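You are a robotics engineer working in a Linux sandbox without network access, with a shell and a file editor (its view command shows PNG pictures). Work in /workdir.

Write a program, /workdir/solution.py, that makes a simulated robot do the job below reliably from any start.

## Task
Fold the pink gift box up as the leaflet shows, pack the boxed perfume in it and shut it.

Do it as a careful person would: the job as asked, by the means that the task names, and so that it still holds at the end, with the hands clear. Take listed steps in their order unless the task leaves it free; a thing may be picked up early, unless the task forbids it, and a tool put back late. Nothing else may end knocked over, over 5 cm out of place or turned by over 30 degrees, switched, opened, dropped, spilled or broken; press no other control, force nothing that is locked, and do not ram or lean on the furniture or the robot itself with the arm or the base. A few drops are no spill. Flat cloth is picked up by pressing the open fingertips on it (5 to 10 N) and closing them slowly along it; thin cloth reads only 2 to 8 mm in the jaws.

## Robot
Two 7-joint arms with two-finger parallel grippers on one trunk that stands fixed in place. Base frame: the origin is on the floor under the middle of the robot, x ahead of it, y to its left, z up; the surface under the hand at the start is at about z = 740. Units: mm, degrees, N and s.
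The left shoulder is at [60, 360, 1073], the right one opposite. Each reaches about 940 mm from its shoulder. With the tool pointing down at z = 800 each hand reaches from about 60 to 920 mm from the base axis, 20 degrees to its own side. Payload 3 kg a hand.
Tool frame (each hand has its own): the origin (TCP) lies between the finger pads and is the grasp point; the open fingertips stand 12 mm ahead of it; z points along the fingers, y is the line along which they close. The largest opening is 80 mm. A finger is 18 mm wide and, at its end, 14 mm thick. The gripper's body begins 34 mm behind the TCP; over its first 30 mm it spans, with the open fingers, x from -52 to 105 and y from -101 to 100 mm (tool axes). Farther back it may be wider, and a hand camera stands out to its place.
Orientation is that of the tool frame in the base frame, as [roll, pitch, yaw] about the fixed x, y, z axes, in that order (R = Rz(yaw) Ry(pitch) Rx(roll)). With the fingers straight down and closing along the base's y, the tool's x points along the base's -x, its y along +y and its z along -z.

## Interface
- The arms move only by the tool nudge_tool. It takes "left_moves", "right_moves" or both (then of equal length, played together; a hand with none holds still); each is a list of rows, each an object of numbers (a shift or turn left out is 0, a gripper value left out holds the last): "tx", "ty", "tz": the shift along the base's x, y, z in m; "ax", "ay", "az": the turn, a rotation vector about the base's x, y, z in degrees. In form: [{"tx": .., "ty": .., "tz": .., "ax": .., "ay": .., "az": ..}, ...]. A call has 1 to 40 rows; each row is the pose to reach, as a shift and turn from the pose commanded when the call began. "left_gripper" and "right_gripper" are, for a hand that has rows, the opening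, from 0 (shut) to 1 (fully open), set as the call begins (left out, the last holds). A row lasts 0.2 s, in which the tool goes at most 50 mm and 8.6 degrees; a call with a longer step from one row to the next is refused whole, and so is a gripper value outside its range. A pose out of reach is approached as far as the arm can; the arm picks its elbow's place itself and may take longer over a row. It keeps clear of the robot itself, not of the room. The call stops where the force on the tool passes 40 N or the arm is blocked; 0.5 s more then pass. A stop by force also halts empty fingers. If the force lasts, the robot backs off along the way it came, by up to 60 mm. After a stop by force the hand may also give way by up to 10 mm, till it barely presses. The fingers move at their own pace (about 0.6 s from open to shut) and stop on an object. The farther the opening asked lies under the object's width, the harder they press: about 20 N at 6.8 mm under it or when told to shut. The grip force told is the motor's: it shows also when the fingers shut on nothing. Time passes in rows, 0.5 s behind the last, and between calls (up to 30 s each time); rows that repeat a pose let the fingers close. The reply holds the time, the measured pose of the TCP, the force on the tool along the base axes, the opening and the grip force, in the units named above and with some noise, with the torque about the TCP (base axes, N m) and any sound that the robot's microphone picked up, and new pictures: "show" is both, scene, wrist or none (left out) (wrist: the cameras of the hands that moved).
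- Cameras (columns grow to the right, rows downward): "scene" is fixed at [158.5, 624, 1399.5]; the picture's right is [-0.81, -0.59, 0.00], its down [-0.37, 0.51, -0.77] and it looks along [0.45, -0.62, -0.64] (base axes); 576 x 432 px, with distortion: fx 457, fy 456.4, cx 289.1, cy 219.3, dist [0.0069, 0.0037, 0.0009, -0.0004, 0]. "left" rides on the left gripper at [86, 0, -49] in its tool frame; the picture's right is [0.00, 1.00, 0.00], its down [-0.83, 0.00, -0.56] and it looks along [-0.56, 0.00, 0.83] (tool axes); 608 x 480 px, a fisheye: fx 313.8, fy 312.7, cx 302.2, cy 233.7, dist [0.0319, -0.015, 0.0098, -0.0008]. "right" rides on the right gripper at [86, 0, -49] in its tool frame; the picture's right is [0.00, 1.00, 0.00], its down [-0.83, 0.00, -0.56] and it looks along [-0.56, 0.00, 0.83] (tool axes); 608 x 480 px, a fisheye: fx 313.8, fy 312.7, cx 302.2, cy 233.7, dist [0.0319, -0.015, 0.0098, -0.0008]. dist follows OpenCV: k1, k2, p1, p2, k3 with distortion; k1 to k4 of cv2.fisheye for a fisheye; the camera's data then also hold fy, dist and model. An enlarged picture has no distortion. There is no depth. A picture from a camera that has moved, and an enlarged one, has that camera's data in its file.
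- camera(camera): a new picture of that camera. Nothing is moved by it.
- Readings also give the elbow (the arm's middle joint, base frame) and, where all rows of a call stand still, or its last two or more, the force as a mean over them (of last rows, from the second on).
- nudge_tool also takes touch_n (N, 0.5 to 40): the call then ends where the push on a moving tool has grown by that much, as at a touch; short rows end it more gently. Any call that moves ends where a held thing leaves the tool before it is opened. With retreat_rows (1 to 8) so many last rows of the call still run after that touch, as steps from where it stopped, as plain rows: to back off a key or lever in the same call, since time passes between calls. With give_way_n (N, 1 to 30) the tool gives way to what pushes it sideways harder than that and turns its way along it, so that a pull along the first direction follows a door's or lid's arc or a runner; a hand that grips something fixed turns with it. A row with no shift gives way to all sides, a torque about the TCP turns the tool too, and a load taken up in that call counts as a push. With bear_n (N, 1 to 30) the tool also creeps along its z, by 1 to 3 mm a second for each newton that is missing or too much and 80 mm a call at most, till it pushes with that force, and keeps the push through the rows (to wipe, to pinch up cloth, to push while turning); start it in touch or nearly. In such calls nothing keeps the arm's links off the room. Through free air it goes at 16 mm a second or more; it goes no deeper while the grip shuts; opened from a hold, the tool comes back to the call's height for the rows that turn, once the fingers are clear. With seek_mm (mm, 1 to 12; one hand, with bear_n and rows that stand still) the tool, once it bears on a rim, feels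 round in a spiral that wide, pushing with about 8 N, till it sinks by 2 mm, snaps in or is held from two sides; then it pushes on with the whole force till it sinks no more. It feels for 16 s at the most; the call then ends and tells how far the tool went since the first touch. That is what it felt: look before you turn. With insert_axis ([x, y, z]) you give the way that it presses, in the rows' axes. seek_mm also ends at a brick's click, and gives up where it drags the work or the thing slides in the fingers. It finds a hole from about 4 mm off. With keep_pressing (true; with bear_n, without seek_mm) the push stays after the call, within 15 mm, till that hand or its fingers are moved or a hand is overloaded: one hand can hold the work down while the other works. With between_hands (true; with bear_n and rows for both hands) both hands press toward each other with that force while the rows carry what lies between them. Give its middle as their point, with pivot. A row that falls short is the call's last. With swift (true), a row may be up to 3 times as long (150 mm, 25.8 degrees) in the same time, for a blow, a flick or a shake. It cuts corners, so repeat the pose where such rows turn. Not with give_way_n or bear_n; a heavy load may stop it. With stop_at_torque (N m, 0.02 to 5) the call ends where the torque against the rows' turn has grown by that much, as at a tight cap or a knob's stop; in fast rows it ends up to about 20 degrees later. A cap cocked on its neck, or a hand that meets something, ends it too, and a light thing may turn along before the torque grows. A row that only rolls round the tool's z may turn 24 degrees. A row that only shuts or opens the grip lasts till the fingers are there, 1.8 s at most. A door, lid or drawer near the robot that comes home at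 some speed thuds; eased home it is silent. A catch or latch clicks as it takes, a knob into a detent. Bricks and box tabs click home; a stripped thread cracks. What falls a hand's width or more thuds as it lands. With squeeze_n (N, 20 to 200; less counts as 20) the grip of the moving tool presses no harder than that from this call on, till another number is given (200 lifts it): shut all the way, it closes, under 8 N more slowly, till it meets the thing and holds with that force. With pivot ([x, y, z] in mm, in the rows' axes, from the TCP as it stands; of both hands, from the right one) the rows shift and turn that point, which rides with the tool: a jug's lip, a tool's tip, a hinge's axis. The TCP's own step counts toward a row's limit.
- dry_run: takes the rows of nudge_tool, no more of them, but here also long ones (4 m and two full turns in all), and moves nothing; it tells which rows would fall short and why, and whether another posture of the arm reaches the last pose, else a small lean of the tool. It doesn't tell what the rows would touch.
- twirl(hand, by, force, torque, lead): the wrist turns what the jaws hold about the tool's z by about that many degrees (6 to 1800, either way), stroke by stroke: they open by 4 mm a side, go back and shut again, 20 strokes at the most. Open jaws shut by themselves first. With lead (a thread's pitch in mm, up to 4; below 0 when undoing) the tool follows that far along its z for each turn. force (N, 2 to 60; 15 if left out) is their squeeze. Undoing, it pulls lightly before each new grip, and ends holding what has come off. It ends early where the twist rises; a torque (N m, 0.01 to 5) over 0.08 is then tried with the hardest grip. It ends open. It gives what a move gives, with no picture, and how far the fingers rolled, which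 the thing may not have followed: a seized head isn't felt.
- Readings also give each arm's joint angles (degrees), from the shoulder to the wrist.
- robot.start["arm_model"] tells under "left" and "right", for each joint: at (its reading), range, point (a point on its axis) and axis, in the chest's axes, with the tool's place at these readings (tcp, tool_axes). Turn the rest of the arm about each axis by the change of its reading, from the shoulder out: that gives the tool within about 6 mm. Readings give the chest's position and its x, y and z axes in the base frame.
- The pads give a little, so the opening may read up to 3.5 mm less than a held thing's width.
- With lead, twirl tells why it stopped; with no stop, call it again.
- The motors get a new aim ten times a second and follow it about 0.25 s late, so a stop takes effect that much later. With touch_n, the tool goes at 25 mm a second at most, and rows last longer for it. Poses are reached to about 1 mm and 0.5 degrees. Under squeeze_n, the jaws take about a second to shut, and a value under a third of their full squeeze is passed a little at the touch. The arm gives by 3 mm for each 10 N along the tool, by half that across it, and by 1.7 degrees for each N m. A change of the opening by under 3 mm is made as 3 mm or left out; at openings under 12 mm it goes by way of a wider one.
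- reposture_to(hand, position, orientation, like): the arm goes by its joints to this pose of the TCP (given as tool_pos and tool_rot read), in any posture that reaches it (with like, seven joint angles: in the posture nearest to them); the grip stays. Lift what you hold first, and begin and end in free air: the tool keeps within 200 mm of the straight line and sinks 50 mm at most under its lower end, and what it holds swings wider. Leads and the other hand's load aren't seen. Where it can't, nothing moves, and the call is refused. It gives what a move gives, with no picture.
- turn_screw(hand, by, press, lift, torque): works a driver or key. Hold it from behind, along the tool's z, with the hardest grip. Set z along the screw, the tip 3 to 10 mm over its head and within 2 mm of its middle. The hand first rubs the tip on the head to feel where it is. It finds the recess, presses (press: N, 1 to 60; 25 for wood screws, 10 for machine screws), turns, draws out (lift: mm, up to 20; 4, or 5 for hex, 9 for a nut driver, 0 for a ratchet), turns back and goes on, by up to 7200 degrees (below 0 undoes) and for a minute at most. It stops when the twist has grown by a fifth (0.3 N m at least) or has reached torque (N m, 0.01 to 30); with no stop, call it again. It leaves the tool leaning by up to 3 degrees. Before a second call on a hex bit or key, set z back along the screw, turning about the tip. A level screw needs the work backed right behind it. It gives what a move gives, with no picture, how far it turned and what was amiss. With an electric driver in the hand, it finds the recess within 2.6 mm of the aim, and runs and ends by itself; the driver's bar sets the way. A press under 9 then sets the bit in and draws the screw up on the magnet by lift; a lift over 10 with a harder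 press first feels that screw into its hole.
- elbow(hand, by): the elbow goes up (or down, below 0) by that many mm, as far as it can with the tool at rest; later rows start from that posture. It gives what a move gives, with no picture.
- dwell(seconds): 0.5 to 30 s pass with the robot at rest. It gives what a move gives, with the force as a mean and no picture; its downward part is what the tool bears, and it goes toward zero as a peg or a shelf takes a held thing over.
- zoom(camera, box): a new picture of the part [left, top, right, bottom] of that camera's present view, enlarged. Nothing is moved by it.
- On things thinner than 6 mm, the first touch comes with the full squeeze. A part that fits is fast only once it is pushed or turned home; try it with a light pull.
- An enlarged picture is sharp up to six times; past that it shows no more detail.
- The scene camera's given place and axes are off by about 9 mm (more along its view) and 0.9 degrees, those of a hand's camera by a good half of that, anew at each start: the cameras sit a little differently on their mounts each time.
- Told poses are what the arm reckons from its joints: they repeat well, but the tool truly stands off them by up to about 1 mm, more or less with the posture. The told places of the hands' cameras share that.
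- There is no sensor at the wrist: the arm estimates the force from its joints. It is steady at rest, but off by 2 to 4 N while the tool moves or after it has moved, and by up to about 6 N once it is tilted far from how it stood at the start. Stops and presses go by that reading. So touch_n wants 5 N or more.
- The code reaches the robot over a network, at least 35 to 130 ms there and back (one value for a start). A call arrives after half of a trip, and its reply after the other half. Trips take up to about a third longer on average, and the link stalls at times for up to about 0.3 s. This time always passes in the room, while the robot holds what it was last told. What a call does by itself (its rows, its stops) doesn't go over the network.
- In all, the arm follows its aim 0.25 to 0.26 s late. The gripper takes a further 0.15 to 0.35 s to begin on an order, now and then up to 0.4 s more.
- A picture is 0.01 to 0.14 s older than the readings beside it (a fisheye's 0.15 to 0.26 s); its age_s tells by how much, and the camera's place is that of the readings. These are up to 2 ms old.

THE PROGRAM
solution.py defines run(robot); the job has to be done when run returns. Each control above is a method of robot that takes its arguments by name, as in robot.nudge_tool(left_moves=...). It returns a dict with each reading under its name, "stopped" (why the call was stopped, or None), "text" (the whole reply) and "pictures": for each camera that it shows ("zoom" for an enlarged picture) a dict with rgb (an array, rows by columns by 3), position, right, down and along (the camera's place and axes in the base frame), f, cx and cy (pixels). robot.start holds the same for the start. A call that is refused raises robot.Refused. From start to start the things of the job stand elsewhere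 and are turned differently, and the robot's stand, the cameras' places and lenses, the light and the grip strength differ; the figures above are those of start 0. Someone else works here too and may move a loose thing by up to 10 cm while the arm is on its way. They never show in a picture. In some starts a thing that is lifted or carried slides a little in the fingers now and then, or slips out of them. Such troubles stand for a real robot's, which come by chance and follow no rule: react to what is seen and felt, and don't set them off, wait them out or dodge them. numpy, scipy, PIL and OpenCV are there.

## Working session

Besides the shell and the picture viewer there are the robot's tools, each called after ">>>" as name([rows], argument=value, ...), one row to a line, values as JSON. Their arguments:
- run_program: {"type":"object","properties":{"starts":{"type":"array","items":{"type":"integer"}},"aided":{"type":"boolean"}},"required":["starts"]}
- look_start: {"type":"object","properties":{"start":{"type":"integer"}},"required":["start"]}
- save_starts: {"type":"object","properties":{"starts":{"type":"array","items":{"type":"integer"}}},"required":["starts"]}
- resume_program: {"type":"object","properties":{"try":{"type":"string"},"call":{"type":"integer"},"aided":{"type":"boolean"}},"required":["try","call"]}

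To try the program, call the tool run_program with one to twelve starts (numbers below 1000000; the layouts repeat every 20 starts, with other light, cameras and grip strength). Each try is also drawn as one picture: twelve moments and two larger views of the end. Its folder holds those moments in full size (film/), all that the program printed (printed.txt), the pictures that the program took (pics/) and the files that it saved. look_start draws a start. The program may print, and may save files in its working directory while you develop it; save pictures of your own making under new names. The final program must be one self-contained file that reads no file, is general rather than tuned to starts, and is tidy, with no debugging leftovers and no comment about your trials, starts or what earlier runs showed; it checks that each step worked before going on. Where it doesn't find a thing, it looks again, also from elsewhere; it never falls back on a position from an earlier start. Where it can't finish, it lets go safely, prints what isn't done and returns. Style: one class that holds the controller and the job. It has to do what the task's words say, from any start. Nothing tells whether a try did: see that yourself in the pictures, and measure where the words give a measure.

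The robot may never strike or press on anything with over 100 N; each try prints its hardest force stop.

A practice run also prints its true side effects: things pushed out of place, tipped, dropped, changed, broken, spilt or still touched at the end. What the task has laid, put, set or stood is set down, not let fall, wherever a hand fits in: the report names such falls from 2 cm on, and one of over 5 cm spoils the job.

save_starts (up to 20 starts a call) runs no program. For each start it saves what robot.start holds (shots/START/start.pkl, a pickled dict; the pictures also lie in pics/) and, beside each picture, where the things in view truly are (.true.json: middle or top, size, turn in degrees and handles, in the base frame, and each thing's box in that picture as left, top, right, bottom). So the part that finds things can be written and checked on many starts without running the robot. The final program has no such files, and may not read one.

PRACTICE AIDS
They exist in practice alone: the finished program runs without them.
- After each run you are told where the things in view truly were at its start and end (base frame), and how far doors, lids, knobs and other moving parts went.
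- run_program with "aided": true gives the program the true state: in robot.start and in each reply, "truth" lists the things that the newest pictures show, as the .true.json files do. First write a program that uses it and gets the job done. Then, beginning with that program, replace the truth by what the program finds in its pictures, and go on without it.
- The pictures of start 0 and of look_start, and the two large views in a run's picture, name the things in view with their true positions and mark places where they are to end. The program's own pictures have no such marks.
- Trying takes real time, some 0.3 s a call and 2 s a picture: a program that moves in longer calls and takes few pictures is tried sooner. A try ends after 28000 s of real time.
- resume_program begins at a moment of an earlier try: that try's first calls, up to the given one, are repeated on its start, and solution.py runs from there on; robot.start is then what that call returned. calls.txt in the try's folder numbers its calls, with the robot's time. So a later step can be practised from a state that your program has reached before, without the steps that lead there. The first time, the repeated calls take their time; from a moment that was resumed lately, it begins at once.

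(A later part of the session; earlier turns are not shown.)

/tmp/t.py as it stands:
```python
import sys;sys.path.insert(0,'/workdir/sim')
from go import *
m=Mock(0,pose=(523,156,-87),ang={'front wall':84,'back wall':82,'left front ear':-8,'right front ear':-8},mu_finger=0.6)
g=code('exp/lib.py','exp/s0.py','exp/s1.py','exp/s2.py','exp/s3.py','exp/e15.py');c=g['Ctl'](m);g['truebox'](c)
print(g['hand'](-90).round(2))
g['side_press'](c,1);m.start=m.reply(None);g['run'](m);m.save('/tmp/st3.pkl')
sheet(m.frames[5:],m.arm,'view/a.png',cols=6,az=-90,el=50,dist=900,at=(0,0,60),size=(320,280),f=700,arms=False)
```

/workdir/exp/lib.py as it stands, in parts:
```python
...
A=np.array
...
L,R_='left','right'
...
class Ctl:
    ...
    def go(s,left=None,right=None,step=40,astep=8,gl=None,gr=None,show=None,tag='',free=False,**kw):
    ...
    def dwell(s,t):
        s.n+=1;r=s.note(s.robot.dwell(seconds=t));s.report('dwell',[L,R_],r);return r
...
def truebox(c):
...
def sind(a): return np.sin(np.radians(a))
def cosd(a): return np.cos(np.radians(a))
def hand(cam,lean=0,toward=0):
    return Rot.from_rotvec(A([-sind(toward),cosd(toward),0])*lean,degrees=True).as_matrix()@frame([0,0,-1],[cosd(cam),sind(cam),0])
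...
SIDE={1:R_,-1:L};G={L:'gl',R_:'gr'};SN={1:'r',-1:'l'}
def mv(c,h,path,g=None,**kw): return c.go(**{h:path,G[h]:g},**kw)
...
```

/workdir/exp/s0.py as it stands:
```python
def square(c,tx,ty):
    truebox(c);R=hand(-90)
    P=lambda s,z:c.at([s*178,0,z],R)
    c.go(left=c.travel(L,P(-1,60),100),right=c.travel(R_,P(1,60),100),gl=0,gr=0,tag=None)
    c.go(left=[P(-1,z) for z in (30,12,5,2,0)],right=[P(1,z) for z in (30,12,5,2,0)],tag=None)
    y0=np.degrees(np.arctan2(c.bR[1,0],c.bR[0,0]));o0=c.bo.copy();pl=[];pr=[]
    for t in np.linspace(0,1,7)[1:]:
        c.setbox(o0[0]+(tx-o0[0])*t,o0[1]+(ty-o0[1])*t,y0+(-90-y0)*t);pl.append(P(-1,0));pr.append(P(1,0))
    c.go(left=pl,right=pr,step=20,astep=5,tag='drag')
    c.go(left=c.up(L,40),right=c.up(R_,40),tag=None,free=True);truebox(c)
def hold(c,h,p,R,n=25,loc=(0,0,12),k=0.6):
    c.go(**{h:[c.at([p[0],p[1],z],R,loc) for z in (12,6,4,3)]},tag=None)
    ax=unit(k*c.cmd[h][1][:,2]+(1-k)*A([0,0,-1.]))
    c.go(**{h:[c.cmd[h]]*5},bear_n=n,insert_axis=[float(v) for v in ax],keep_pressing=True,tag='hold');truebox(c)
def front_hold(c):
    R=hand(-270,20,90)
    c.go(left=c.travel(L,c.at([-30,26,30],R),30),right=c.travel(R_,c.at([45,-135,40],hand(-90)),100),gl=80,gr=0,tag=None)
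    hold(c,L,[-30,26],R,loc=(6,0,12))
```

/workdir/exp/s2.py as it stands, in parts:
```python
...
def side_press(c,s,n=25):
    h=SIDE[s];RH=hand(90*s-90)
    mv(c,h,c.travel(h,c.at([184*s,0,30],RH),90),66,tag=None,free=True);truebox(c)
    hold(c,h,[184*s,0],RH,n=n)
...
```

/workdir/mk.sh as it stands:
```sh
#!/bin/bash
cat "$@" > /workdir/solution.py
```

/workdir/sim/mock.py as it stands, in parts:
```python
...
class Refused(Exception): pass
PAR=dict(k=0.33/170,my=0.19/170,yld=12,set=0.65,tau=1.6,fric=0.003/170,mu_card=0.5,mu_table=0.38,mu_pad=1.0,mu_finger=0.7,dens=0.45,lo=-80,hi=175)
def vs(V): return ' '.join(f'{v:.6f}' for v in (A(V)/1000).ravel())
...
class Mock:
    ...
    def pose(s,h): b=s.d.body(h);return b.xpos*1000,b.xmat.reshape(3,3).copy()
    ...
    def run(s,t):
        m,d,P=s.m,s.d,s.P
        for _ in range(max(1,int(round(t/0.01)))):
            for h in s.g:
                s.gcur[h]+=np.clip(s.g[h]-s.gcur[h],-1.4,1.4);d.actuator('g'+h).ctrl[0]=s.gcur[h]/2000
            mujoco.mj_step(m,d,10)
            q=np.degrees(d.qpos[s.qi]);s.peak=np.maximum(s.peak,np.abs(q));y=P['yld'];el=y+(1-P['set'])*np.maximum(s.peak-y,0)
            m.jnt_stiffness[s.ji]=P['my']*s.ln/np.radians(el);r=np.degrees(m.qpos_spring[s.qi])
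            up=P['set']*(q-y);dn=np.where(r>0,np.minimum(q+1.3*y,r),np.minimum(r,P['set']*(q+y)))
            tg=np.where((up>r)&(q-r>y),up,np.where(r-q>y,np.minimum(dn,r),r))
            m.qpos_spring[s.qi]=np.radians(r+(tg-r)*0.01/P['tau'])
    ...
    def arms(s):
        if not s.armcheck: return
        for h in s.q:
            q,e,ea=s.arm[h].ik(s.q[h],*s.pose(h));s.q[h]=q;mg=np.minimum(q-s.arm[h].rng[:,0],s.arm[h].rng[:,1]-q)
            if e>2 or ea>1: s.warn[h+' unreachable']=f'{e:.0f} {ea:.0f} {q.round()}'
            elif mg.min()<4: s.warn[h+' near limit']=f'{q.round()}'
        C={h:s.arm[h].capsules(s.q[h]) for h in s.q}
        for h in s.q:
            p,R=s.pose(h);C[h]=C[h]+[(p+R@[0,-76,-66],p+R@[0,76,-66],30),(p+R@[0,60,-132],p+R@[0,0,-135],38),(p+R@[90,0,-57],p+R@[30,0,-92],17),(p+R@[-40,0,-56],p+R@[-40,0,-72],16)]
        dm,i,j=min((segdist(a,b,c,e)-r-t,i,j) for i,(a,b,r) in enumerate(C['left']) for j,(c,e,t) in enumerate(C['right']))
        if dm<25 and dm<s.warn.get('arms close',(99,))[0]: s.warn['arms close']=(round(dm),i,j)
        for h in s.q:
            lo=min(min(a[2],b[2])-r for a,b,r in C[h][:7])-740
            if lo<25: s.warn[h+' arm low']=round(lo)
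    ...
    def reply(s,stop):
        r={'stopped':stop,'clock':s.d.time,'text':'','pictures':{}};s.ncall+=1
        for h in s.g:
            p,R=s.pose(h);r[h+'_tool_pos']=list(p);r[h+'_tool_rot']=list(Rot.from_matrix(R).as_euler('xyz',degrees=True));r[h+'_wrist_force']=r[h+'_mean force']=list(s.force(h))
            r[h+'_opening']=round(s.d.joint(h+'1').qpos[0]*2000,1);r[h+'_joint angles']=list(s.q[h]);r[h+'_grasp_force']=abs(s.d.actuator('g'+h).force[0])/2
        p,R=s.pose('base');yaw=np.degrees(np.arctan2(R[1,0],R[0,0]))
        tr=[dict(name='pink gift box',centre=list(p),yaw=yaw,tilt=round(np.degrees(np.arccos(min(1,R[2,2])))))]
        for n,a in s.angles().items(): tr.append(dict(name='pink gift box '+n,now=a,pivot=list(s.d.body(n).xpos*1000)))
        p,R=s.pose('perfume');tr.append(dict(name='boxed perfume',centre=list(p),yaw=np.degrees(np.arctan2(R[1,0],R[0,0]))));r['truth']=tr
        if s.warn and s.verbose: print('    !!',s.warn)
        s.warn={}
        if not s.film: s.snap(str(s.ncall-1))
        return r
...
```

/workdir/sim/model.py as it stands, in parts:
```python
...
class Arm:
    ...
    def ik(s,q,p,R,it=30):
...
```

```bash
cd /workdir && sed -i 's/fric=0.003\/170/fric=0.02\/170/' sim/mock.py && sed -i "s/up=P\['set'\]\*(q-y);/up=P['set']*(q-y-np.clip(q-y,0,60)\/6);/" sim/mock.py && cat > exp/s3.py <<'EOF'
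def ear_pt(c,s,wall,a,r,z):
    """outer face of the ear, r from its crease, at height z"""
    sg=1 if wall=='B' else -1;y0=sg*(54+(z-1.5)/np.tan(np.radians(82)))
    return A([s*(85+r*cosd(a)+1.5*sind(a)),y0-sg*(r*sind(a)-1.5*cosd(a)),z])
def back_ear(c,s,top=150):
    h=SIDE[s];g=50
    def P(a,r=None,gap=0):
        t=np.clip(a,0,90);az=90*s-90-s*t;R=hand(az,np.interp(t,[0,90],[25,16]),az)
        r=r or np.interp(a,[30,110],[43,36]);z=np.interp(a,[25,110,150],[23,35,29])
        return c.at(ear_pt(c,s,'B',a,r,z)+gap*A([s*sind(t),cosd(t),0]),R,(-8.7*np.clip((a-80)/20,0,1),-s*g/2,12))
    p=P(-8,85,8)
    mv(c,h,c.travel(h,(p[0]+A([0,0,30]),p[1]),250)+[p,P(-8,43,8)],g,tag=None,free=True)
    for aa in ((-5,5,15,25,35),(45,55,65),(75,85)): mv(c,h,[P(a) for a in aa],tag=f'ear{aa[-1]}')
    mv(c,h,[P(a) for a in np.linspace(95,top,7)],tag='ear');c.dwell(4)
    mv(c,h,[P(a) for a in np.linspace(top,80,6)]+[P(78,38,4)],tag=None)
    mv(c,h,(c.cmd[h][0]+c.bR@A([0,-20,45]),c.cmd[h][1]),tag='out',free=True)
def front_ear(c,s,top=152):
    h=SIDE[s];R=hand(-90,14,-90)
    def P(a,gap=0,dz=0):
        r=np.interp(a,[30,110],[43,36]);z=np.interp(a,[25,110,150],[22,35,29])
        return c.at(ear_pt(c,s,'F',a,r,z)+gap*A([s*sind(a),-cosd(a),0])+A([0,0,dz]),R,(8.7*np.clip((a-90)/15,-1,1),s*13.5,12))
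    mv(c,h,[P(-8,10,55),P(-8,10,55),P(-8,10)],0,tag=None,free=True)
    for aa in ((-5,5,15,25,35),(45,55,65),(75,85)): mv(c,h,[P(a) for a in aa],tag=f'ear{aa[-1]}')
    mv(c,h,[P(a) for a in np.linspace(95,top,7)],tag='ear');c.dwell(4)
    mv(c,h,[P(a) for a in np.linspace(top,80,6)]+[P(78,4),P(78,4,45)],tag='out',free=True)
def ears(c,s):
    back_ear(c,s);front_ear(c,s);truebox(c)
def wall_hold(c,s):
    h=SIDE[s];az=90*s-90;R=hand(az,25,az);P=lambda d,y=-54:c.at([s*(48+d*sind(25)),y,30+d*cosd(25)],R)
    mv(c,h,c.travel(h,P(50,-60),110)+[P(0,-60),P(0)],40,tag=None,free=True)
    mv(c,h,None,0,squeeze_n=30,tag=None)
    mv(c,h,[c.cmd[h]]*6,bear_n=15,insert_axis=[0,0,-1],keep_pressing=True,tag='hold');truebox(c)
def side_lift(c,s,g=42):
    h=SIDE[s];R=hand(-90)
    P=lambda r,a,dz=0:c.at([s*(88.3+r*cosd(a)),-28,0.6+dz+r*sind(a)],R,(0,s*(g/2+13.5),12))
    mv(c,h,c.travel(h,P(135,0,30),100)+[P(131,0,8),P(129,0,2),P(128,0),P(128,0)],g,tag=None,free=True)
    mv(c,h,[P(124,0,-0.6)]+[P(119.5,0,-0.6)]*3,tag='pre')
    mv(c,h,[P(119,a) for a in (2,5,9,14,20)],tag='lift')
    mv(c,h,[P(119,a) for a in (28,36,44,52,60)],tag='lift');c.dwell(3)
    mv(c,h,[P(119,50),P(121,40),P(135,33),P(150,30)],tag='off');truebox(c)
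EOF
cat > exp/e15.py <<'EOF'
def run(robot):
    c=Ctl(robot);truebox(c)
    ears(c,-1)
    side_press(c,-1);c.go(right=c.up(R_,40),tag=None,free=True)
    ears(c,1)
    c.go(right=c.at([200,-30,100],hand(-90)),left=c.up(L,40),tag=None,free=True);truebox(c)
    wall_hold(c,-1);side_lift(c,1)
EOF
time python /tmp/t.py; ./mk.sh exp/lib.py exp/s0.py exp/s1.py exp/s2.py exp/s3.py exp/e15.py
```

```text
[[ 0. -1.  0.]
 [-1. -0.  0.]
 [ 0.  0. -1.]]
[3] hold t=7 R p=184,0,15 e=0.0,0.0,0.0 F=0,0,25 o=66 | F=83 B=80 lfe=-8 rfe=-8 | 523,156,742 -87 0
[2] ear35 t=14 L p=-111,11,36 e=-0.8,0.2,0.1 F=-3,1,0 o=50 | F=84 B=90 lfe=-8 rfe=-8 lbe=31 lo=1 ro=1 | 523,156,742 -87 1
[3] ear65 t=16 L p=-83,8,40 e=-0.8,-0.1,0.1 F=-3,-0,0 o=50 | F=82 B=82 lfe=-8 rfe=-8 lbe=64 lo=-1 | 523,156,742 -87 0
[4] ear85 t=17 L p=-66,13,42 e=-0.6,-0.0,0.0 F=-2,-0,0 o=50 | F=82 B=81 lfe=-8 rfe=-8 lbe=83 lo=-1 ro=1 | 523,156,743 -87 1
[5] ear t=19 L p=-31,27,38 e=-0.9,-0.2,0.2 F=-3,-1,1 o=50 | F=82 B=81 LID=1 lfe=-8 rfe=-8 lbe=148 lo=-1 rt=-1 | 523,155,742 -87 0
[6] dwell t=23 L p=-30,27,38 e=-0.6,-0.1,0.1 F=-2,-0,0 o=50 R p=185,-0,15 e=0.7,-0.1,-0.0 F=3,-0,25 o=66 | F=82 B=78 lfe=-8 rfe=-8 lbe=147 rt=-1 ri=1 | 523,155,742 -87 0
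[8] out t=26 L p=-75,-7,87 e=0.0,0.0,-0.0 F=0,0,0 o=50 | F=82 B=80 lfe=-8 rfe=-8 lbe=85 | 523,155,742 -87 0
[10] ear35 t=30 L p=-135,-46,33 e=-0.7,-0.4,0.0 F=-2,-1,0 o=-0 | F=91 B=80 lfe=28 rfe=-8 lbe=85 ro=1 | 524,155,742 -87 1
[11] ear65 t=31 L p=-118,-34,38 e=-1.5,-0.0,0.3 F=-5,-0,1 o=-1 | F=92 B=80 lfe=64 rfe=-8 lbe=85 lo=-2 ro=2 | 523,155,745 -87 2
[12] ear85 t=32 L p=-108,-27,43 e=-4.3,-1.1,1.1 F=-15,-4,4 o=-2 | F=92 B=80 lfe=84 rfe=-8 lbe=85 lo=-1 ro=2 rt=1 ri=1 | 526,154,748 -88 4
[13] ear t=33 L p=-95,-22,51 e=0.0,0.0,0.0 F=-9,-0,3 o=-2 STOP stopped in row 4 (left hand): the force on the tool passed its limit at 40 N | F=92 B=82 lfe=88 rfe=-8 lbe=85 ro=2 rt=3 ri=1 | 530,145,754 -88 6
[14] dwell t=37 L p=-96,-22,51 e=-0.8,-0.1,0.3 F=-12,-3,3 o=-2 R p=188,0,15 e=3.7,0.4,-0.0 F=13,0,23 o=66 | F=92 B=82 lfe=88 rfe=-8 lbe=85 ro=2 rt=3 ri=1 | 530,147,754 -88 6
    !! {'touch right lid wing / right body': ''}
[15] out t=40 L p=-109,-31,84 e=2.6,0.3,-0.7 F=0,0,0 o=-0 | F=90 B=87 lfe=46 rfe=-9 lbe=84 rw=1 | 548,119,742 -88 0
    !! {'touch right lid wing / right body': ''}
    !! {'touch right lid wing / right body': ''}
    !! {'touch right lid wing / right body': ''}
[18] hold t=46 L p=-184,-0,15 e=0.0,0.0,0.0 F=-0,-0,25 o=66 | F=90 B=86 lfe=46 rfe=-9 lbe=84 | 548,119,742 -88 0
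[21] ear35 t=53 R p=111,11,36 e=0.8,0.2,0.1 F=3,1,0 o=50 | F=88 B=89 lfe=46 rfe=-9 lbe=84 rbe=31 ro=1 | 548,119,742 -88 1
[22] ear65 t=55 R p=83,8,40 e=0.8,-0.1,0.1 F=3,-0,1 o=50 | F=86 B=82 lfe=46 rfe=-9 lbe=85 rbe=64 ro=-1 | 548,119,742 -88 0
[23] ear85 t=57 R p=66,13,42 e=0.6,-0.0,0.0 F=2,-0,0 o=50 | F=86 B=81 lfe=46 rfe=-9 lbe=85 rbe=83 lo=1 ro=-1 lt=-1 | 548,119,743 -88 1
    !! {'touch lid / right housing': ''}
[24] ear t=59 R p=31,27,38 e=0.9,-0.2,0.1 F=3,-1,1 o=50 | F=86 B=81 TUCK=1 lfe=46 rfe=-9 lbe=85 rbe=147 ro=-1 lt=-1 | 548,120,742 -88 0
[25] dwell t=63 L p=-185,0,15 e=-0.6,-0.0,-0.0 F=-2,-0,25 o=66 R p=30,27,38 e=0.7,-0.1,0.1 F=2,-0,0 o=50 | F=85 B=78 TUCK=1 lfe=46 rfe=-9 lbe=85 rbe=146 lt=-1 | 548,120,742 -88 0
[27] out t=66 R p=75,-7,87 e=-0.0,0.0,-0.0 F=0,0,0 o=50 | F=86 B=79 TUCK=1 lfe=46 rfe=-9 lbe=85 rbe=85 | 548,120,742 -88 0
[29] ear35 t=69 R p=135,-46,33 e=0.7,-0.4,0.0 F=2,-1,0 o=-0 | F=92 B=79 TUCK=1 lfe=46 rfe=27 lbe=85 rbe=85 lo=1 | 548,120,742 -88 1
[30] ear65 t=70 R p=118,-33,38 e=1.5,0.0,0.4 F=5,0,1 o=-1 | F=90 B=80 TUCK=1 lfe=46 rfe=66 lbe=85 rbe=85 lo=2 | 548,120,745 -88 2
[31] ear85 t=71 R p=107,-27,43 e=3.8,-1.1,0.9 F=13,-4,3 o=-2 | F=91 B=80 TUCK=1 lfe=46 rfe=89 lbe=85 rbe=85 lo=2 lt=1 li=1 | 550,121,749 -87 3
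[32] ear t=73 R p=68,-34,43 e=0.4,0.3,0.2 F=1,1,1 o=-0 | F=67 B=82 lfe=46 rfe=143 lbe=85 rbe=85 | 548,121,742 -88 0
[33] dwell t=77 L p=-185,0,15 e=-1.5,0.2,-0.0 F=-5,0,25 o=66 R p=68,-34,43 e=0.3,0.3,0.1 F=1,1,0 o=-0 | F=67 B=82 lfe=46 rfe=143 lbe=85 rbe=85 | 548,121,742 -88 0
[34] out t=80 R p=112,-31,85 e=0.0,-0.0,-0.0 F=0,0,0 o=-0 | F=77 B=82 lfe=46 rfe=83 lbe=85 rbe=85 | 548,121,742 -88 0
[38] hold t=87 L p=-53,-54,41 e=0.0,0.0,0.0 F=0,0,15 o=3 | F=90 B=82 lfe=46 rfe=83 lbe=85 rbe=85 | 548,120,742 -88 0
[39] None t=89 R p=255,-28,44 e=0.0,0.0,0.0 F=-0,0,1 o=42 STOP stopped in row 5 (right hand): the force on the tool passed its limit at 40 N | F=90 B=82 lfe=46 rfe=83 lbe=85 rbe=85 | 548,120,742 -88 0
[40] pre t=89 R p=254,-28,44 e=0.0,0.0,0.0 F=-0,0,0 o=42 STOP stopped in row 1 (right hand): the force on the tool passed its limit at 40 N | F=90 B=82 lfe=46 rfe=83 lbe=85 rbe=85 | 548,120,742 -88 0
[41] lift t=90 R p=252,-28,43 e=0.0,0.0,0.0 F=0,0,1 o=42 STOP stopped in row 1 (right hand): the force on the tool passed its limit at 40 N | F=90 B=82 lfe=46 rfe=83 lbe=85 rbe=85 | 548,120,742 -88 0
[42] lift t=92 R p=182,-28,115 e=-0.0,-0.0,-0.2 F=0,0,0 o=42 | F=90 B=82 lfe=46 rfe=83 lbe=85 rbe=85 | 548,120,742 -88 0
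[43] dwell t=95 L p=-53,-54,41 e=-0.1,-0.0,0.0 F=-0,-0,0 o=3 R p=182,-28,115 e=-0.0,-0.0,-0.2 F=0,0,0 o=42 | F=90 B=82 lfe=46 rfe=83 lbe=85 rbe=85 | 548,120,742 -88 0
[44] off t=96 R p=253,-28,87 e=-0.0,-0.0,-0.2 F=0,0,0 o=42 | F=90 B=82 lfe=46 rfe=83 lbe=85 rbe=85 | 548,120,742 -88 0
real	0m30.334s
user	0m29.543s
sys	0m0.193s
```

```bash
cd /workdir && python - <<'EOF'
s=open('/workdir/exp/s3.py').read()
s=s.replace("r=r or np.interp(a,[30,110],[43,36]);z=np.interp(a,[25,110,150],[23,35,29])","r=r or np.interp(a,[55,95],[44,36]);z=np.interp(a,[25,90],[23,28])")
s=s.replace("r=np.interp(a,[30,110],[43,36]);z=np.interp(a,[25,110,150],[22,35,29])","r=np.interp(a,[55,95],[44,36]);z=np.interp(a,[25,90],[22,25])")
s=s.replace("for aa in ((-5,5,15,25,35),(45,55,65),(75,85)):","for aa in ((-5,5,15,25,35,45,55,62),(50,35,25,25),(40,55,65,75,85)):")
s=s.replace("def side_lift(c,s,g=42)","def side_lift(c,s,g=0)")
open('/workdir/exp/s3.py','w').write(s)
EOF
time python /tmp/t.py | cut -c1-170; ./mk.sh exp/lib.py exp/s0.py exp/s1.py exp/s2.py exp/s3.py exp/e15.py
```

```text
[[ 0. -1.  0.]
 [-1. -0.  0.]
 [ 0.  0. -1.]]
[3] hold t=7 R p=184,0,15 e=0.0,0.0,0.0 F=0,0,25 o=66 | F=83 B=80 lfe=-8 rfe=-8 | 523,156,742 -87 0
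[2] ear62 t=15 L p=-87,5,37 e=-0.8,-0.1,0.2 F=-3,-0,1 o=50 | F=83 B=84 lfe=-8 rfe=-8 lbe=61 rt=-1 | 523,156,742 -87 0
[3] ear25 t=17 L p=-119,15,34 e=0.0,0.1,0.0 F=0,0,0 o=50 | F=84 B=89 LID=-1 lfe=-8 rfe=-8 lbe=22 rt=-1 | 523,156,742 -87 0
[4] ear85 t=20 L p=-66,12,39 e=-0.6,-0.3,0.3 F=-2,-1,1 o=50 | F=82 B=82 lfe=-8 rfe=-8 lbe=84 rt=-1 ri=1 | 523,155,742 -87 0
[5] ear t=22 L p=-30,27,37 e=-0.9,-0.2,0.2 F=-3,-1,1 o=50 | F=82 B=81 LID=1 lfe=-8 rfe=-8 lbe=147 rt=-1 ri=1 | 523,155,742 -87 0
[6] dwell t=26 L p=-30,27,37 e=-0.5,-0.2,0.2 F=-2,-1,1 o=50 R p=185,-0,15 e=0.9,-0.1,-0.0 F=3,-0,25 o=66 | F=82 B=80 lfe=-8 rfe=-8 lbe=147 rt=-1 ri=1 | 523,155,742 -87 0
[8] out t=29 L p=-75,-7,84 e=0.0,0.0,-0.0 F=0,0,0 o=50 | F=82 B=81 lfe=-8 rfe=-8 lbe=86 rt=-1 ri=1 | 523,155,742 -87 0
[10] ear62 t=33 L p=-121,-32,34 e=-1.5,0.0,0.4 F=-5,0,1 o=-1 | F=91 B=80 lfe=61 rfe=-8 lbe=86 lo=-1 ro=1 rt=-1 ri=1 | 523,155,743 -87 1
[11] ear25 t=34 L p=-139,-51,32 e=-0.0,-0.1,0.0 F=-0,-0,0 o=-0 | F=90 B=80 lfe=19 rfe=-8 lbe=86 rt=-1 | 524,155,742 -87 0
[12] ear85 t=36 L p=-107,-25,37 e=-3.2,-0.2,1.0 F=-11,-1,4 o=-2 | F=92 B=81 lfe=101 rfe=-8 lbe=86 ro=2 | 523,155,744 -87 2
[13] ear t=38 L p=-68,-33,39 e=-0.6,0.3,0.2 F=-2,1,1 o=-0 | F=69 B=82 lfe=146 rfe=-8 lbe=85 | 524,153,741 -87 0
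[14] dwell t=42 L p=-68,-33,39 e=-0.3,0.3,0.2 F=-1,1,1 o=-0 R p=186,0,15 e=2.1,0.1,0.0 F=8,0,25 o=66 | F=70 B=82 lfe=147 rfe=-8 lbe=85 | 524,153,742 -87 0
[15] out t=44 L p=-112,-29,79 e=-0.0,-0.0,-0.0 F=0,0,0 o=0 | F=78 B=83 lfe=85 rfe=-8 lbe=85 | 524,153,742 -87 0
    !! {'left near limit': '[ -24.   33.   40.  120.  142.  -33. -187.]', 'left unreachable': '77 22 [ -41.   50.   60.  113.  126.  -33. -209.]'}
    !! {'left unreachable': '42 12 [ -32.   54.   48.  112.  120.  -33. -209.]'}
    !! {'left unreachable': '42 12 [ -32.   54.   48.  112.  120.  -33. -209.]'}
[18] hold t=51 L p=-184,-0,15 e=0.0,0.0,0.0 F=0,-0,26 o=66 | F=79 B=84 LID=-1 lfe=85 rfe=-8 lbe=85 | 524,153,742 -87 0
    !! {'left unreachable': '42 12 [ -32.   54.   48.  112.  120.  -33. -209.]'}
    !! {'left unreachable': '42 12 [ -32.   54.   48.  112.  120.  -33. -209.]'}
    !! {'left unreachable': '42 12 [ -32.   54.   48.  112.  120.  -33. -209.]'}
[21] ear62 t=59 R p=87,5,37 e=0.8,-0.1,0.2 F=3,-0,1 o=50 | F=79 B=85 lfe=85 rfe=-8 lbe=85 rbe=61 lt=-1 li=1 rw=-1 | 524,154,742 -87 0
    !! {'left unreachable': '42 12 [ -32.   54.   48.  112.  120.  -33. -209.]'}
[22] ear25 t=61 R p=119,15,34 e=-0.0,0.1,0.0 F=0,0,0 o=50 | F=80 B=89 LID=-1 lfe=85 rfe=-8 lbe=85 rbe=22 ro=1 lt=-1 li=1 rw=-1 | 524,154,742 -87 0
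    !! {'left unreachable': '42 12 [ -32.   54.   48.  112.  120.  -33. -209.]'}
[23] ear85 t=64 R p=66,12,39 e=0.6,-0.3,0.4 F=2,-1,1 o=50 | F=79 B=83 lfe=85 rfe=-8 lbe=85 rbe=84 ro=1 lt=-1 li=1 rw=-1 | 524,154,742 -87 0
    !! {'left unreachable': '42 12 [ -32.   54.   48.  112.  120.  -33. -209.]', 'arms close': (0, 4, 8)}
[24] ear t=66 R p=30,27,37 e=0.9,-0.2,0.2 F=3,-1,1 o=50 | F=78 B=81 LID=1 lfe=85 rfe=-8 lbe=85 rbe=146 lt=-1 li=1 rw=-1 | 524,154,742 -87 0
[25] dwell t=70 L p=-185,-0,15 e=-0.9,-0.0,-0.0 F=-3,-0,25 o=66 R p=30,27,37 e=0.6,-0.2,0.2 F=2,-1,1 o=50 | F=78 B=81 lfe=85 rfe=-8 lbe=85 rbe=146 lt=-1 li=1 rw=-1 | 524,
    !! {'left unreachable': '42 12 [ -32.   54.   48.  112.  120.  -33. -209.]', 'arms close': (-1, 4, 8)}
    !! {'left unreachable': '42 12 [ -32.   54.   48.  112.  120.  -33. -209.]'}
[27] out t=73 R p=75,-7,84 e=-0.0,0.0,-0.0 F=0,0,0 o=50 | F=78 B=80 LID=1 lfe=85 rfe=-8 lbe=85 rbe=85 lt=-1 li=1 rw=-1 | 524,154,742 -87 0
    !! {'left unreachable': '42 12 [ -32.   54.   48.  112.  120.  -33. -209.]'}
    !! {'left unreachable': '42 12 [ -32.   54.   48.  112.  120.  -33. -209.]'}
[29] ear62 t=77 R p=121,-32,34 e=1.5,0.0,0.4 F=5,0,1 o=-1 | F=90 B=78 lfe=85 rfe=61 lbe=85 rbe=85 lo=1 rw=-1 | 524,154,743 -87 1
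    !! {'left unreachable': '42 12 [ -32.   54.   48.  112.  120.  -33. -209.]'}
[30] ear25 t=78 R p=139,-51,32 e=0.0,-0.1,0.0 F=-0,-1,-0 o=-0 | F=91 B=78 LID=1 lfe=85 rfe=18 lbe=85 rbe=85 rw=-1 | 525,154,742 -87 0
    !! {'left unreachable': '43 12 [ -32.   54.   48.  112.  120.  -33. -209.]'}
[31] ear85 t=80 R p=107,-26,37 e=3.5,-0.4,1.1 F=12,-2,4 o=-2 | F=92 B=79 LID=1 lfe=85 rfe=100 lbe=85 rbe=85 lo=2 lt=-1 rw=-1 | 524,155,744 -87 2
    !! {'left unreachable': '43 12 [ -32.   54.   48.  112.  120.  -33. -209.]'}
[32] ear t=82 R p=68,-33,39 e=0.4,0.3,0.1 F=2,1,0 o=-0 | F=67 B=81 lfe=85 rfe=146 lbe=85 rbe=85 rw=-1 | 524,155,742 -87 0
[33] dwell t=86 L p=-185,0,15 e=-1.3,0.2,0.0 F=-5,0,25 o=66 R p=68,-33,39 e=0.2,0.3,0.2 F=1,1,1 o=-0 | F=68 B=80 lfe=85 rfe=146 lbe=85 rbe=85 rw=-1 | 524,155,742 -87 0
    !! {'left unreachable': '42 12 [ -32.   54.   48.  112.  120.  -33. -209.]'}
[34] out t=88 R p=112,-29,79 e=0.0,-0.0,-0.0 F=0,0,0 o=-0 | F=77 B=81 lfe=85 rfe=85 lbe=86 rbe=85 rw=-1 | 523,155,742 -87 0
    !! {'left unreachable': '57 16 [ -36.   52.   53.  113.  122.  -33. -209.]'}
    !! {'left unreachable': '8 2 [ -49.   57.   72.  128.  123.  -33. -209.]', 'left near limit': '[ -44.   61.   68.  126.  116.  -33. -205.]'}
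    !! {'left near limit': '[ -44.   61.   68.  126.  116.  -33. -205.]'}
    !! {'left near limit': '[ -45.   61.   68.  126.  116.  -33. -205.]'}
[38] hold t=96 L p=-53,-54,41 e=0.0,0.0,0.0 F=-0,0,15 o=3 | F=90 B=81 lfe=85 rfe=85 lbe=85 rbe=85 rw=-1 | 524,155,742 -87 0
    !! {'left near limit': '[ -45.   61.   68.  126.  116.  -33. -205.]'}
    !! {'left near limit': '[ -45.   61.   68.  126.  116.  -33. -205.]'}
[40] pre t=99 R p=222,-28,12 e=0.9,0.0,0.0 F=3,0,0 o=-0 | F=90 B=81 lfe=85 rfe=85 lbe=85 rbe=85 rw=-1 | 524,155,742 -87 0
    !! {'left near limit': '[ -44.   61.   68.  126.  116.  -33. -204.]'}
[41] lift t=101 R p=214,-28,53 e=0.0,-0.0,-0.0 F=0,0,0 o=-0 | F=90 B=81 lfe=85 rfe=85 lbe=86 rbe=85 lo=1 ro=1 rt=-1 ri=-1 rw=-1 | 524,155,742 -87 0
    !! {'left near limit': '[ -45.   61.   68.  126.  116.  -33. -204.]'}
[42] lift t=102 R p=161,-28,116 e=0.0,0.0,-0.0 F=0,0,0 o=-0 | F=90 B=81 lfe=85 rfe=85 lbe=86 rbe=85 ro=1 rt=-1 ri=-1 rw=-1 | 524,155,742 -87 0
[43] dwell t=105 L p=-53,-54,41 e=0.0,-0.1,-0.2 F=-0,-0,15 o=3 R p=161,-28,116 e=-0.0,0.0,-0.0 F=0,0,0 o=0 | F=90 B=81 lfe=85 rfe=85 lbe=86 rbe=85 ro=1 rt=-1 ri=-1 rw=-1 
    !! {'left near limit': '[ -45.   61.   68.  126.  115.  -33. -204.]'}
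[44] off t=107 R p=232,-28,88 e=-0.0,0.0,-0.0 F=0,0,0 o=0 | F=90 B=81 lfe=85 rfe=85 lbe=86 rbe=85 ro=1 rt=-1 ri=-1 rw=-1 | 524,155,741 -87 0
real	0m37.775s
user	0m36.894s
sys	0m0.106s
```

```bash
cd /workdir && python - <<'EOF'
s=open('/workdir/exp/s3.py').read()
a=s.index('def back_ear');b=s.index('def ears')
s=s[:a]+'''def back_ear(c,s,top=150):
    h=SIDE[s];g=50
    def P(a,r,z,t,gap=0):
        az=90*s-90-s*t;R=hand(az,np.interp(t,[0,90],[25,16]),az)
        return c.at(ear_pt(c,s,'B',a,r,z)+gap*A([s*sind(t),cosd(t),0]),R,(-8.7*np.clip((abs(a-t)+5)/15,0,1)*(a>=t),-s*g/2,12))
    p=P(-8,85,25,0,8)
    mv(c,h,c.travel(h,(p[0]+A([0,0,30]),p[1]),250)+[p,P(-8,45,13,0,8)],g,tag=None,free=True)
    mv(c,h,[P(a,41,13,0) for a in (-5,10,25,40,55,62)],tag='low');c.dwell(1)
    mv(c,h,[P(40,41,13,0),P(20,41,14,0),P(20,41,27,10)]+[P(a,40,27,a-10) for a in (35,50,65)],tag='mid')
    mv(c,h,[P(a,np.interp(a,[65,100],[40,36]),np.interp(a,[90,110],[27,30]),min(a-10,90)) for a in np.linspace(75,top,8)],tag='ear');c.dwell(4)
    mv(c,h,[P(a,37,30,90) for a in np.linspace(top,90,5)]+[P(90,37,30,90,9)],tag=None)
    mv(c,h,(c.cmd[h][0]+c.bR@A([0,-20,45]),c.cmd[h][1]),tag='out',free=True)
def front_ear(c,s,top=152):
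    h=SIDE[s];g=40;az=90*s-90;R=hand(az,25,az)
    def P(a,r,z,gap=0):
        return c.at(ear_pt(c,s,'F',a,r,z)+A([0,-gap,0]),R,(-8.7,-s*(g/2+np.interp(a,[75,105],[13.5,0])),12))
    mv(c,h,[P(-8,41,80,10),P(-8,41,30,10),P(-8,41,13,10)],g,tag=None,free=True)
    mv(c,h,[P(a,41,13) for a in (-5,10,25,40,55,70,80)],tag='low');c.dwell(1)
    mv(c,h,[P(55,41,13),P(35,41,14),P(35,41,31)]+[P(a,41,31) for a in (50,65,80)],tag='mid')
    mv(c,h,[P(a,np.interp(a,[80,110],[41,34]),31) for a in np.linspace(90,top,7)],tag='ear');c.dwell(4)
    mv(c,h,[P(a,36,31) for a in np.linspace(top,70,6)]+[P(70,36,80)],tag='out',free=True)
'''+s[b:]
open('/workdir/exp/s3.py','w').write(s)
s=open('/workdir/sim/mock.py').read()
s=s.replace("if s.warn and s.verbose: print('    !!',s.warn)","if s.warn and s.verbose and set(s.warn)!=getattr(s,'lastwarn',None): print('    !!',s.warn)\n        s.lastwarn=set(s.warn)")
s=s.replace("q,e,ea=s.arm[h].ik(s.q[h],*s.pose(h));","q,e,ea=s.arm[h].ik(s.q[h],*s.pose(h))\n            if e>2 or ea>1 or abs(q[4]-s.st[h+'_joint angles'][4])>100:\n                q0=A(s.st[h+'_joint angles']);q0[6]=s.q[h][6]*0.7;r2=s.arm[h].ik(q0,*s.pose(h),it=60)\n                if r2[1]<2 and r2[2]<1: q,e,ea=r2\n            ")
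open('/workdir/sim/mock.py','w').write(s)
EOF
time python /tmp/t.py | cut -c1-170; ./mk.sh exp/lib.py exp/s0.py exp/s1.py exp/s2.py exp/s3.py exp/e15.py
```

```text
[[ 0. -1.  0.]
 [-1. -0.  0.]
 [ 0.  0. -1.]]
[3] hold t=7 R p=184,0,15 e=0.0,0.0,0.0 F=0,0,25 o=66 | F=83 B=80 lfe=-8 rfe=-8 | 523,156,742 -87 0
[2] low t=13 L p=-119,-5,20 e=-0.9,0.0,0.2 F=-3,0,1 o=50 | F=84 B=89 lfe=-8 rfe=-8 lbe=59 lo=1 | 523,156,742 -87 0
[3] dwell t=14 L p=-119,-5,20 e=-0.8,0.0,0.2 F=-3,0,1 o=50 R p=184,0,15 e=0.1,0.1,-0.0 F=1,0,25 o=66 | F=84 B=89 lfe=-8 rfe=-8 lbe=60 | 523,156,742 -87 0
[4] mid t=17 L p=-90,-2,36 e=-0.7,0.1,0.1 F=-2,0,0 o=50 | F=83 B=86 lfe=-8 rfe=-8 lbe=62 lo=1 rt=-1 | 523,156,742 -87 0
[5] ear t=20 L p=-30,27,39 e=-0.7,-0.3,0.1 F=-2,-1,0 o=50 | F=80 B=74 lfe=-9 rfe=-8 lbe=144 lo=-1 rt=-1 ri=1 | 523,155,742 -87 0
[6] dwell t=24 L p=-30,27,39 e=-0.5,-0.2,0.0 F=-2,-1,0 o=50 R p=185,-0,15 e=0.7,-0.1,-0.0 F=3,-0,25 o=66 | F=81 B=74 lfe=-8 rfe=-8 lbe=144 lo=-1 rt=-1 ri=1 | 524,155,742 
[8] out t=27 L p=-70,-5,86 e=0.0,0.0,-0.0 F=0,0,0 o=50 | F=83 B=81 LID=-1 lfe=-8 rfe=-8 lbe=83 rt=-1 ri=1 | 524,155,742 -87 0
[10] low t=32 L p=-107,-47,20 e=-0.8,-0.5,-0.0 F=-3,-2,-0 o=40 | F=90 B=84 LID=-1 lfe=76 rfe=-8 lbe=83 rt=-1 ri=1 | 524,155,742 -87 0
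[11] dwell t=33 L p=-107,-47,20 e=-0.7,-0.3,0.0 F=-3,-1,0 o=40 R p=185,-0,15 e=0.9,-0.0,-0.0 F=4,-0,25 o=66 | F=90 B=84 LID=-1 lfe=76 rfe=-8 lbe=83 rt=-1 ri=1 | 524,155,7
[12] mid t=35 L p=-107,-49,38 e=-0.7,-0.2,0.0 F=-2,-1,0 o=40 | F=90 B=84 LID=-1 lfe=75 rfe=-8 lbe=83 | 524,155,742 -87 0
[13] ear t=37 L p=-70,-61,38 e=-1.0,0.3,0.2 F=-3,1,1 o=40 | F=80 B=84 lfe=153 rfe=-8 lbe=83 | 525,155,742 -88 0
[14] dwell t=41 L p=-69,-61,38 e=-0.7,0.2,0.2 F=-3,1,0 o=40 R p=185,-0,15 e=0.9,-0.0,-0.0 F=3,-0,23 o=66 | F=80 B=83 lfe=152 rfe=-9 lbe=83 | 525,156,742 -88 0
[15] out t=43 L p=-112,-65,87 e=-0.0,0.0,-0.0 F=0,0,0 o=40 | F=81 B=83 lfe=89 rfe=-9 lbe=83 | 525,156,742 -88 0
[18] hold t=48 L p=-184,-0,15 e=0.0,0.0,0.0 F=-0,-0,27 o=66 | F=81 B=82 lfe=89 rfe=-9 lbe=83 | 525,156,742 -88 0
[21] low t=55 R p=119,-5,20 e=0.9,0.0,0.2 F=3,0,1 o=50 | F=81 B=89 lfe=89 rfe=-9 lbe=83 rbe=60 ro=1 | 525,156,742 -88 0
[22] dwell t=56 L p=-184,-0,15 e=-0.2,0.0,0.0 F=-1,-0,25 o=66 R p=119,-5,20 e=0.8,0.0,0.2 F=3,0,1 o=50 | F=81 B=89 lfe=89 rfe=-9 lbe=83 rbe=60 | 525,156,742 -88 0
[23] mid t=59 R p=90,-2,36 e=0.7,0.1,0.1 F=2,0,0 o=50 | F=81 B=86 lfe=89 rfe=-9 lbe=83 rbe=62 ro=1 lt=-1 | 525,156,742 -88 0
[24] ear t=62 R p=30,27,39 e=0.6,-0.3,0.1 F=2,-1,0 o=50 | F=78 B=73 TUCK=1 lfe=89 rfe=-9 lbe=83 rbe=143 lt=-1 rt=-1 li=1 | 525,156,742 -87 0
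[25] dwell t=66 L p=-185,-0,15 e=-0.7,-0.0,-0.0 F=-2,-0,25 o=66 R p=30,27,39 e=0.5,-0.2,0.0 F=2,-1,0 o=50 | F=78 B=73 TUCK=1 lfe=89 rfe=-9 lbe=83 rbe=143 lt=-1 rt=-1 li=1
[27] out t=68 R p=70,-5,86 e=-0.0,0.0,-0.0 F=0,0,0 o=50 | F=81 B=81 LID=-1 lfe=89 rfe=-9 lbe=83 rbe=83 ro=1 lt=-1 li=1 | 525,156,742 -88 0
[29] low t=74 R p=107,-47,20 e=0.8,-0.5,-0.0 F=3,-2,-0 o=40 | F=90 B=85 LID=-1 lfe=89 rfe=76 lbe=83 rbe=83 lt=-1 li=1 | 526,156,742 -87 0
[30] dwell t=75 L p=-185,-0,15 e=-0.6,0.0,0.0 F=-2,-0,25 o=66 R p=107,-47,20 e=0.7,-0.4,-0.0 F=3,-1,-0 o=40 | F=90 B=85 LID=-1 lfe=89 rfe=76 lbe=83 rbe=83 lt=-1 li=1 | 52
[31] mid t=77 R p=107,-49,38 e=0.7,-0.2,0.0 F=2,-1,0 o=40 | F=91 B=84 LID=-1 lfe=89 rfe=75 lbe=83 rbe=83 lt=-1 li=1 | 526,156,742 -87 0
[32] ear t=79 R p=70,-61,38 e=1.0,0.3,0.2 F=3,1,1 o=40 | F=81 B=84 lfe=89 rfe=153 lbe=83 rbe=83 | 526,157,742 -87 0
[33] dwell t=83 L p=-184,-0,15 e=-0.5,0.0,0.0 F=-2,-0,23 o=66 R p=69,-61,38 e=0.7,0.2,0.2 F=2,1,1 o=40 | F=81 B=84 LID=-1 lfe=89 rfe=152 lbe=83 rbe=83 | 526,157,741 -87 0
[34] out t=85 R p=112,-65,87 e=0.0,0.0,-0.0 F=0,0,0 o=40 | F=81 B=84 LID=-1 lfe=89 rfe=89 lbe=83 rbe=83 | 526,157,742 -87 0
[38] hold t=94 L p=-53,-54,41 e=0.0,0.0,0.0 F=-0,0,15 o=3 | F=90 B=82 lfe=89 rfe=89 lbe=83 rbe=83 | 526,157,742 -87 0
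[40] pre t=98 R p=222,-28,12 e=1.0,0.0,0.0 F=3,0,0 o=-1 | F=90 B=82 lfe=89 rfe=89 lbe=83 rbe=83 | 526,156,742 -87 0
[41] lift t=99 R p=214,-28,53 e=0.9,-0.1,0.0 F=3,-0,0 o=-0 | F=90 B=82 lfe=89 rfe=89 lbe=83 rbe=83 lo=1 ro=13 rt=8 ri=7 | 526,157,742 -87 0
[42] lift t=101 R p=161,-28,116 e=0.0,-0.0,-0.0 F=0,0,0 o=-0 | F=90 B=82 lfe=89 rfe=89 lbe=83 rbe=83 rt=1 ri=1 | 526,156,742 -87 0
[43] dwell t=104 L p=-52,-54,41 e=0.6,-0.2,-0.3 F=2,-1,15 o=3 R p=161,-28,116 e=-0.0,0.0,-0.0 F=0,0,0 o=0 | F=90 B=82 lfe=89 rfe=89 lbe=83 rbe=83 rt=1 ri=1 | 526,156,742 
[44] off t=105 R p=232,-28,88 e=-0.0,0.0,-0.0 F=0,0,0 o=0 | F=90 B=82 lfe=89 rfe=89 lbe=83 rbe=83 rt=1 ri=1 | 526,156,742 -87 0
real	0m36.292s
user	0m35.728s
sys	0m0.139s
```

>>> resume_program(try="022_start0", call=42, aided=true)

```text
start 0: the program ran to its end; ended at 198 s after 44 calls; force stops 1, the hardest at 64 N; side effects: none; picture: runs/024_start0/film.png
truly, at the start (base frame, mm): pink gift box middle [532.0, 153.0, 741.0], turned -80.0 degrees; boxed perfume middle [581.0, -165.0, 756.0], turned 160.0 degrees; pink gift box inside top [536.0, 154.0, 743.0], turned -80.0 degrees; pink gift box left wall top middle [505.0, 301.0, 741.0], turned to 0.0 degrees (shut 90.0, open 0.0); pink gift box left outer wall middle [511.0, 269.0, 741.0], turned to -0.0 degrees (shut 90.0, open 0.0); pink gift box left front ear middle [432.0, 245.0, 741.0], turned to -0.0 degrees (shut 90.0, open 0.0); pink gift box left inner wall middle [499.0, 332.0, 741.0], turned to 0.0 degrees (shut 90.0, open 0.0); pink gift box left back ear middle [593.0, 275.0, 741.0], turned to 0.0 degrees (shut 90.0, open 0.0); pink gift box front wall middle [451.0, 138.0, 741.0], turned to 0.0 degrees (shut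 90.0, open 0.0); pink gift box back wall middle [614.0, 168.0, 741.0], turned to -0.0 degrees (shut 90.0, open 0.0); pink gift box left lid wing middle [677.0, 280.0, 741.0], turned to 0.0 degrees (shut 90.0, open 0.0); pink gift box lid middle [694.0, 183.0, 741.0], turned to -0.0 degrees (shut 90.0, open 0.0); pink gift box right front ear middle [472.0, 32.0, 741.0], turned to -0.0 degrees (shut 90.0, open 0.0); pink gift box right outer wall middle [553.0, 38.0, 741.0], turned to -0.0 degrees (shut 90.0, open 0.0); pink gift box right back ear middle [632.0, 61.0, 741.0], turned to 0.0 degrees (shut 90.0, open 0.0); pink gift box right wall top middle [559.0, 6.0, 741.0], turned to 0.0 degrees (shut 90.0, open 0.0)
truly, at the end (base frame, mm): pink gift box middle [575.0, 181.0, 742.0], turned -97.0 degrees; boxed perfume middle [581.0, -165.0, 756.0], turned 160.0 degrees; pink gift box inside top [579.0, 180.0, 743.0], turned -97.0 degrees; pink gift box right inner wall middle [553.0, 0.0, 743.0], turned to 0.3 degrees (shut 90.0, open 0.0); pink gift box right wall top middle [556.0, 32.0, 742.0], turned to 0.1 degrees (shut 90.0, open 0.0); pink gift box front wall middle [515.0, 188.0, 770.0], turned to 77.0 degrees (shut 90.0, open 0.0); pink gift box right outer wall middle [560.0, 64.0, 742.0], turned to 0.6 degrees (shut 90.0, open 0.0); pink gift box right front ear middle [492.0, 84.0, 766.0], turned to -27.1 degrees (shut 90.0, open 0.0); pink gift box left outer wall middle [590.0, 297.0, 742.0], turned to 0.6 degrees (shut 90.0, open 0.0); pink gift box right back ear middle [603.0, 77.0, 772.0], turned to 53.8 degrees (shut 90.0, open 0.0); pink gift box left wall top middle [594.0, 329.0, 742.0], turned to 1.1 degrees (shut 90.0, open 0.0); pink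 gift box right lid wing middle [640.0, 74.0, 850.0], turned to -0.0 degrees (shut 90.0, open 0.0); pink gift box left inner wall middle [597.0, 361.0, 743.0], turned to 0.0 degrees (shut 90.0, open 0.0); pink gift box left back ear middle [622.0, 263.0, 773.0], turned to 82.3 degrees (shut 90.0, open 0.0); pink gift box back wall middle [634.0, 173.0, 770.0], turned to 78.3 degrees (shut 90.0, open 0.0); pink gift box left lid wing middle [664.0, 268.0, 850.0], turned to -0.2 degrees (shut 90.0, open 0.0)
truly, parts that move: pink gift box left wall top turns from 90 (shut) to 0 (open) degrees: 0 at the start, 0 to 1.2 on the way, 1.1 at the end; pink gift box left outer wall turns from 90 (shut) to 0 (open) degrees: -0 at the start, -0 to 2.5 on the way, 0.6 at the end; pink gift box left front ear turns from 90 (shut) to 0 (open) degrees: -0 at the start, -24.1 to 13.9 on the way, -8.5 at the end; pink gift box left inner wall turns from 90 (shut) to 0 (open) degrees: 0 at the start, 0 to 0 on the way, 0 at the end; pink gift box left back ear turns from 90 (shut) to 0 (open) degrees: 0 at the start, -4.7 to 143.2 on the way, 82.3 at the end; pink gift box front wall turns from 90 (shut) to 0 (open) degrees: 0 at the start, 0 to 84.4 on the way, 77 at the end; pink gift box back wall turns from 90 (shut) to 0 (open) degrees: -0 at the start, -0 to 84 on the way, 78.3 at the end; pink gift box left lid wing turns from 90 (shut) to 0 (open) degrees: 0 at the start, -0.2 to 0 on the way, -0.2 at the end
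well t=148 L p=-164,-111,15 e=-0.5,0.2,-10.0 F=-1,3,15 o=66 R p=118,-5,20 e=-0.8,0.1,0.1 F=2,-1,-0 o=50 | F=71 B=69 LID=1 lfe=-7 rfe=-8 rbe=-3 lt=1 | 523,140,742 -103 0
[23] mid t=151 R p=90,-2,36 e=-0.3,-0.1,0.2 F=1,0,-0 o=50 | F=72 B=70 lfe=-5 rfe=-8 rbe=5 lt=1 | 515,140,742 -106 0
[24] ear t=153 R p=30,28,40 e=0.7,0.6,0.8 F=3,1,2 o=50 | F=78 B=78 LID=-2 lfe=14 rfe=-8 rbe=95 lt=1 | 535,156,742 -91 0
[25] dwell t=158 L p=-164,-111,15 e=-0.9,-0.0,-10.0 F=-3,2,15 o=65 R p=30,28,40 e=0.5,0.5,0.8 F=3,1,2 o=50 | F=78 B=78 LID=-2 lfe=14 rfe=-8 rbe=96 lt=1 | 535,156,741 -91 0
[27] out t=161 R p=70,-6,86 e=-0.5,-0.6,0.2 F=-0,1,-1 o=50 | F=78 B=80 LID=-1 lfe=2 rfe=-8 rbe=54 lt=1 | 534,149,741 -95 0
[29] low t=166 R p=108,-47,20 e=1.5,0.1,0.3 F=1,-0,1 o=40 | F=77 B=79 lfe=-23 rfe=-32 lbe=82 rbe=54 lt=1 | 557,154,744 -94 2
[30] dwell t=168 L p=-164,-111,15 e=-0.8,0.2,-10.0 F=-2,3,14 o=66 R p=107,-47,21 e=0.8,0.2,0.4 F=1,-0,0 o=40 | F=77 B=79 lfe=-24 rfe=-32 lbe=82 rbe=54 lt=1 | 558,154,744 -94 2
[31] mid t=170 R p=108,-50,39 e=1.0,-0.6,0.4 F=2,-1,0 o=40 | F=77 B=79 lfe=-20 rfe=-32 lbe=82 rbe=54 lt=1 | 561,155,742 -93 1
[32] ear t=171 R p=69,-61,39 e=0.5,-0.2,1.1 F=0,-2,1 o=40 | F=77 B=79 lfe=-9 rfe=-49 lbe=82 rbe=54 lo=1 lt=1 | 571,175,743 -98 1
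[33] dwell t=176 L p=-164,-111,15 e=-0.7,0.1,-9.9 F=-2,3,15 o=66 R p=69,-61,39 e=0.6,-0.1,1.1 F=0,-1,1 o=40 | F=77 B=79 lfe=-9 rfe=-49 lbe=82 rbe=54 lo=1 lt=1 | 571,175,743 -98 1
[34] out t=178 R p=113,-65,87 e=1.1,0.2,0.2 F=-1,-0,-1 o=40 | F=77 B=78 lfe=-8 rfe=-28 lbe=82 rbe=54 lo=1 lt=1 | 574,175,742 -97 0
  OFF left [ -0.2   0.1 -14.3] 0 
  OFF left [-93.2  54.8  20.7] 12 
[38] hold t=186 L p=-96,-153,39 e=0.0,0.0,0.0 F=-1,-0,0 o=0 | F=77 LID=-1 lfe=-8 rfe=-28 lbe=82 rbe=54 lo=1 lt=1 | 574,175,742 -97 0
[40] pre t=190 R p=221,-28,12 e=-0.1,-0.1,0.1 F=0,0,0 o=0 | F=77 B=78 lfe=-8 rfe=-27 lbe=82 rbe=54 lo=1 lt=1 | 575,180,742 -97 0
[41] lift t=192 R p=214,-28,53 e=-0.1,-0.1,-0.2 F=-1,-1,1 o=0 | F=77 B=78 lfe=-8 rfe=-27 lbe=82 rbe=54 lo=1 ro=1 lt=1 | 575,181,742 -97 0
[42] lift t=193 R p=161,-29,115 e=-0.6,-0.6,-0.3 F=-1,1,1 o=0 | F=77 LID=-1 lfe=-8 rfe=-27 lbe=82 rbe=54 lo=1 ro=1 lt=1 | 575,181,742 -97 0
[43] dwell t=197 L p=-96,-153,24 e=-0.3,-0.0,-14.8 F=-1,1,-0 o=0 R p=161,-29,115 e=-0.7,-0.6,-0.2 F=-1,1,0 o=0 | F=77 LID=-1 lfe=-8 rfe=-27 lbe=82 rbe=54 lo=1 ro=1 lt=1 | 575,181,742 -97 0
[44] off t=198 R p=231,-29,88 e=-0.3,-0.8,0.1 F=-0,0,-2 o=0 | F=77 B=78 lfe=-8 rfe=-27 lbe=82 rbe=54 lo=1 ro=1 lt=1 | 575,181,742 -97 0
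```

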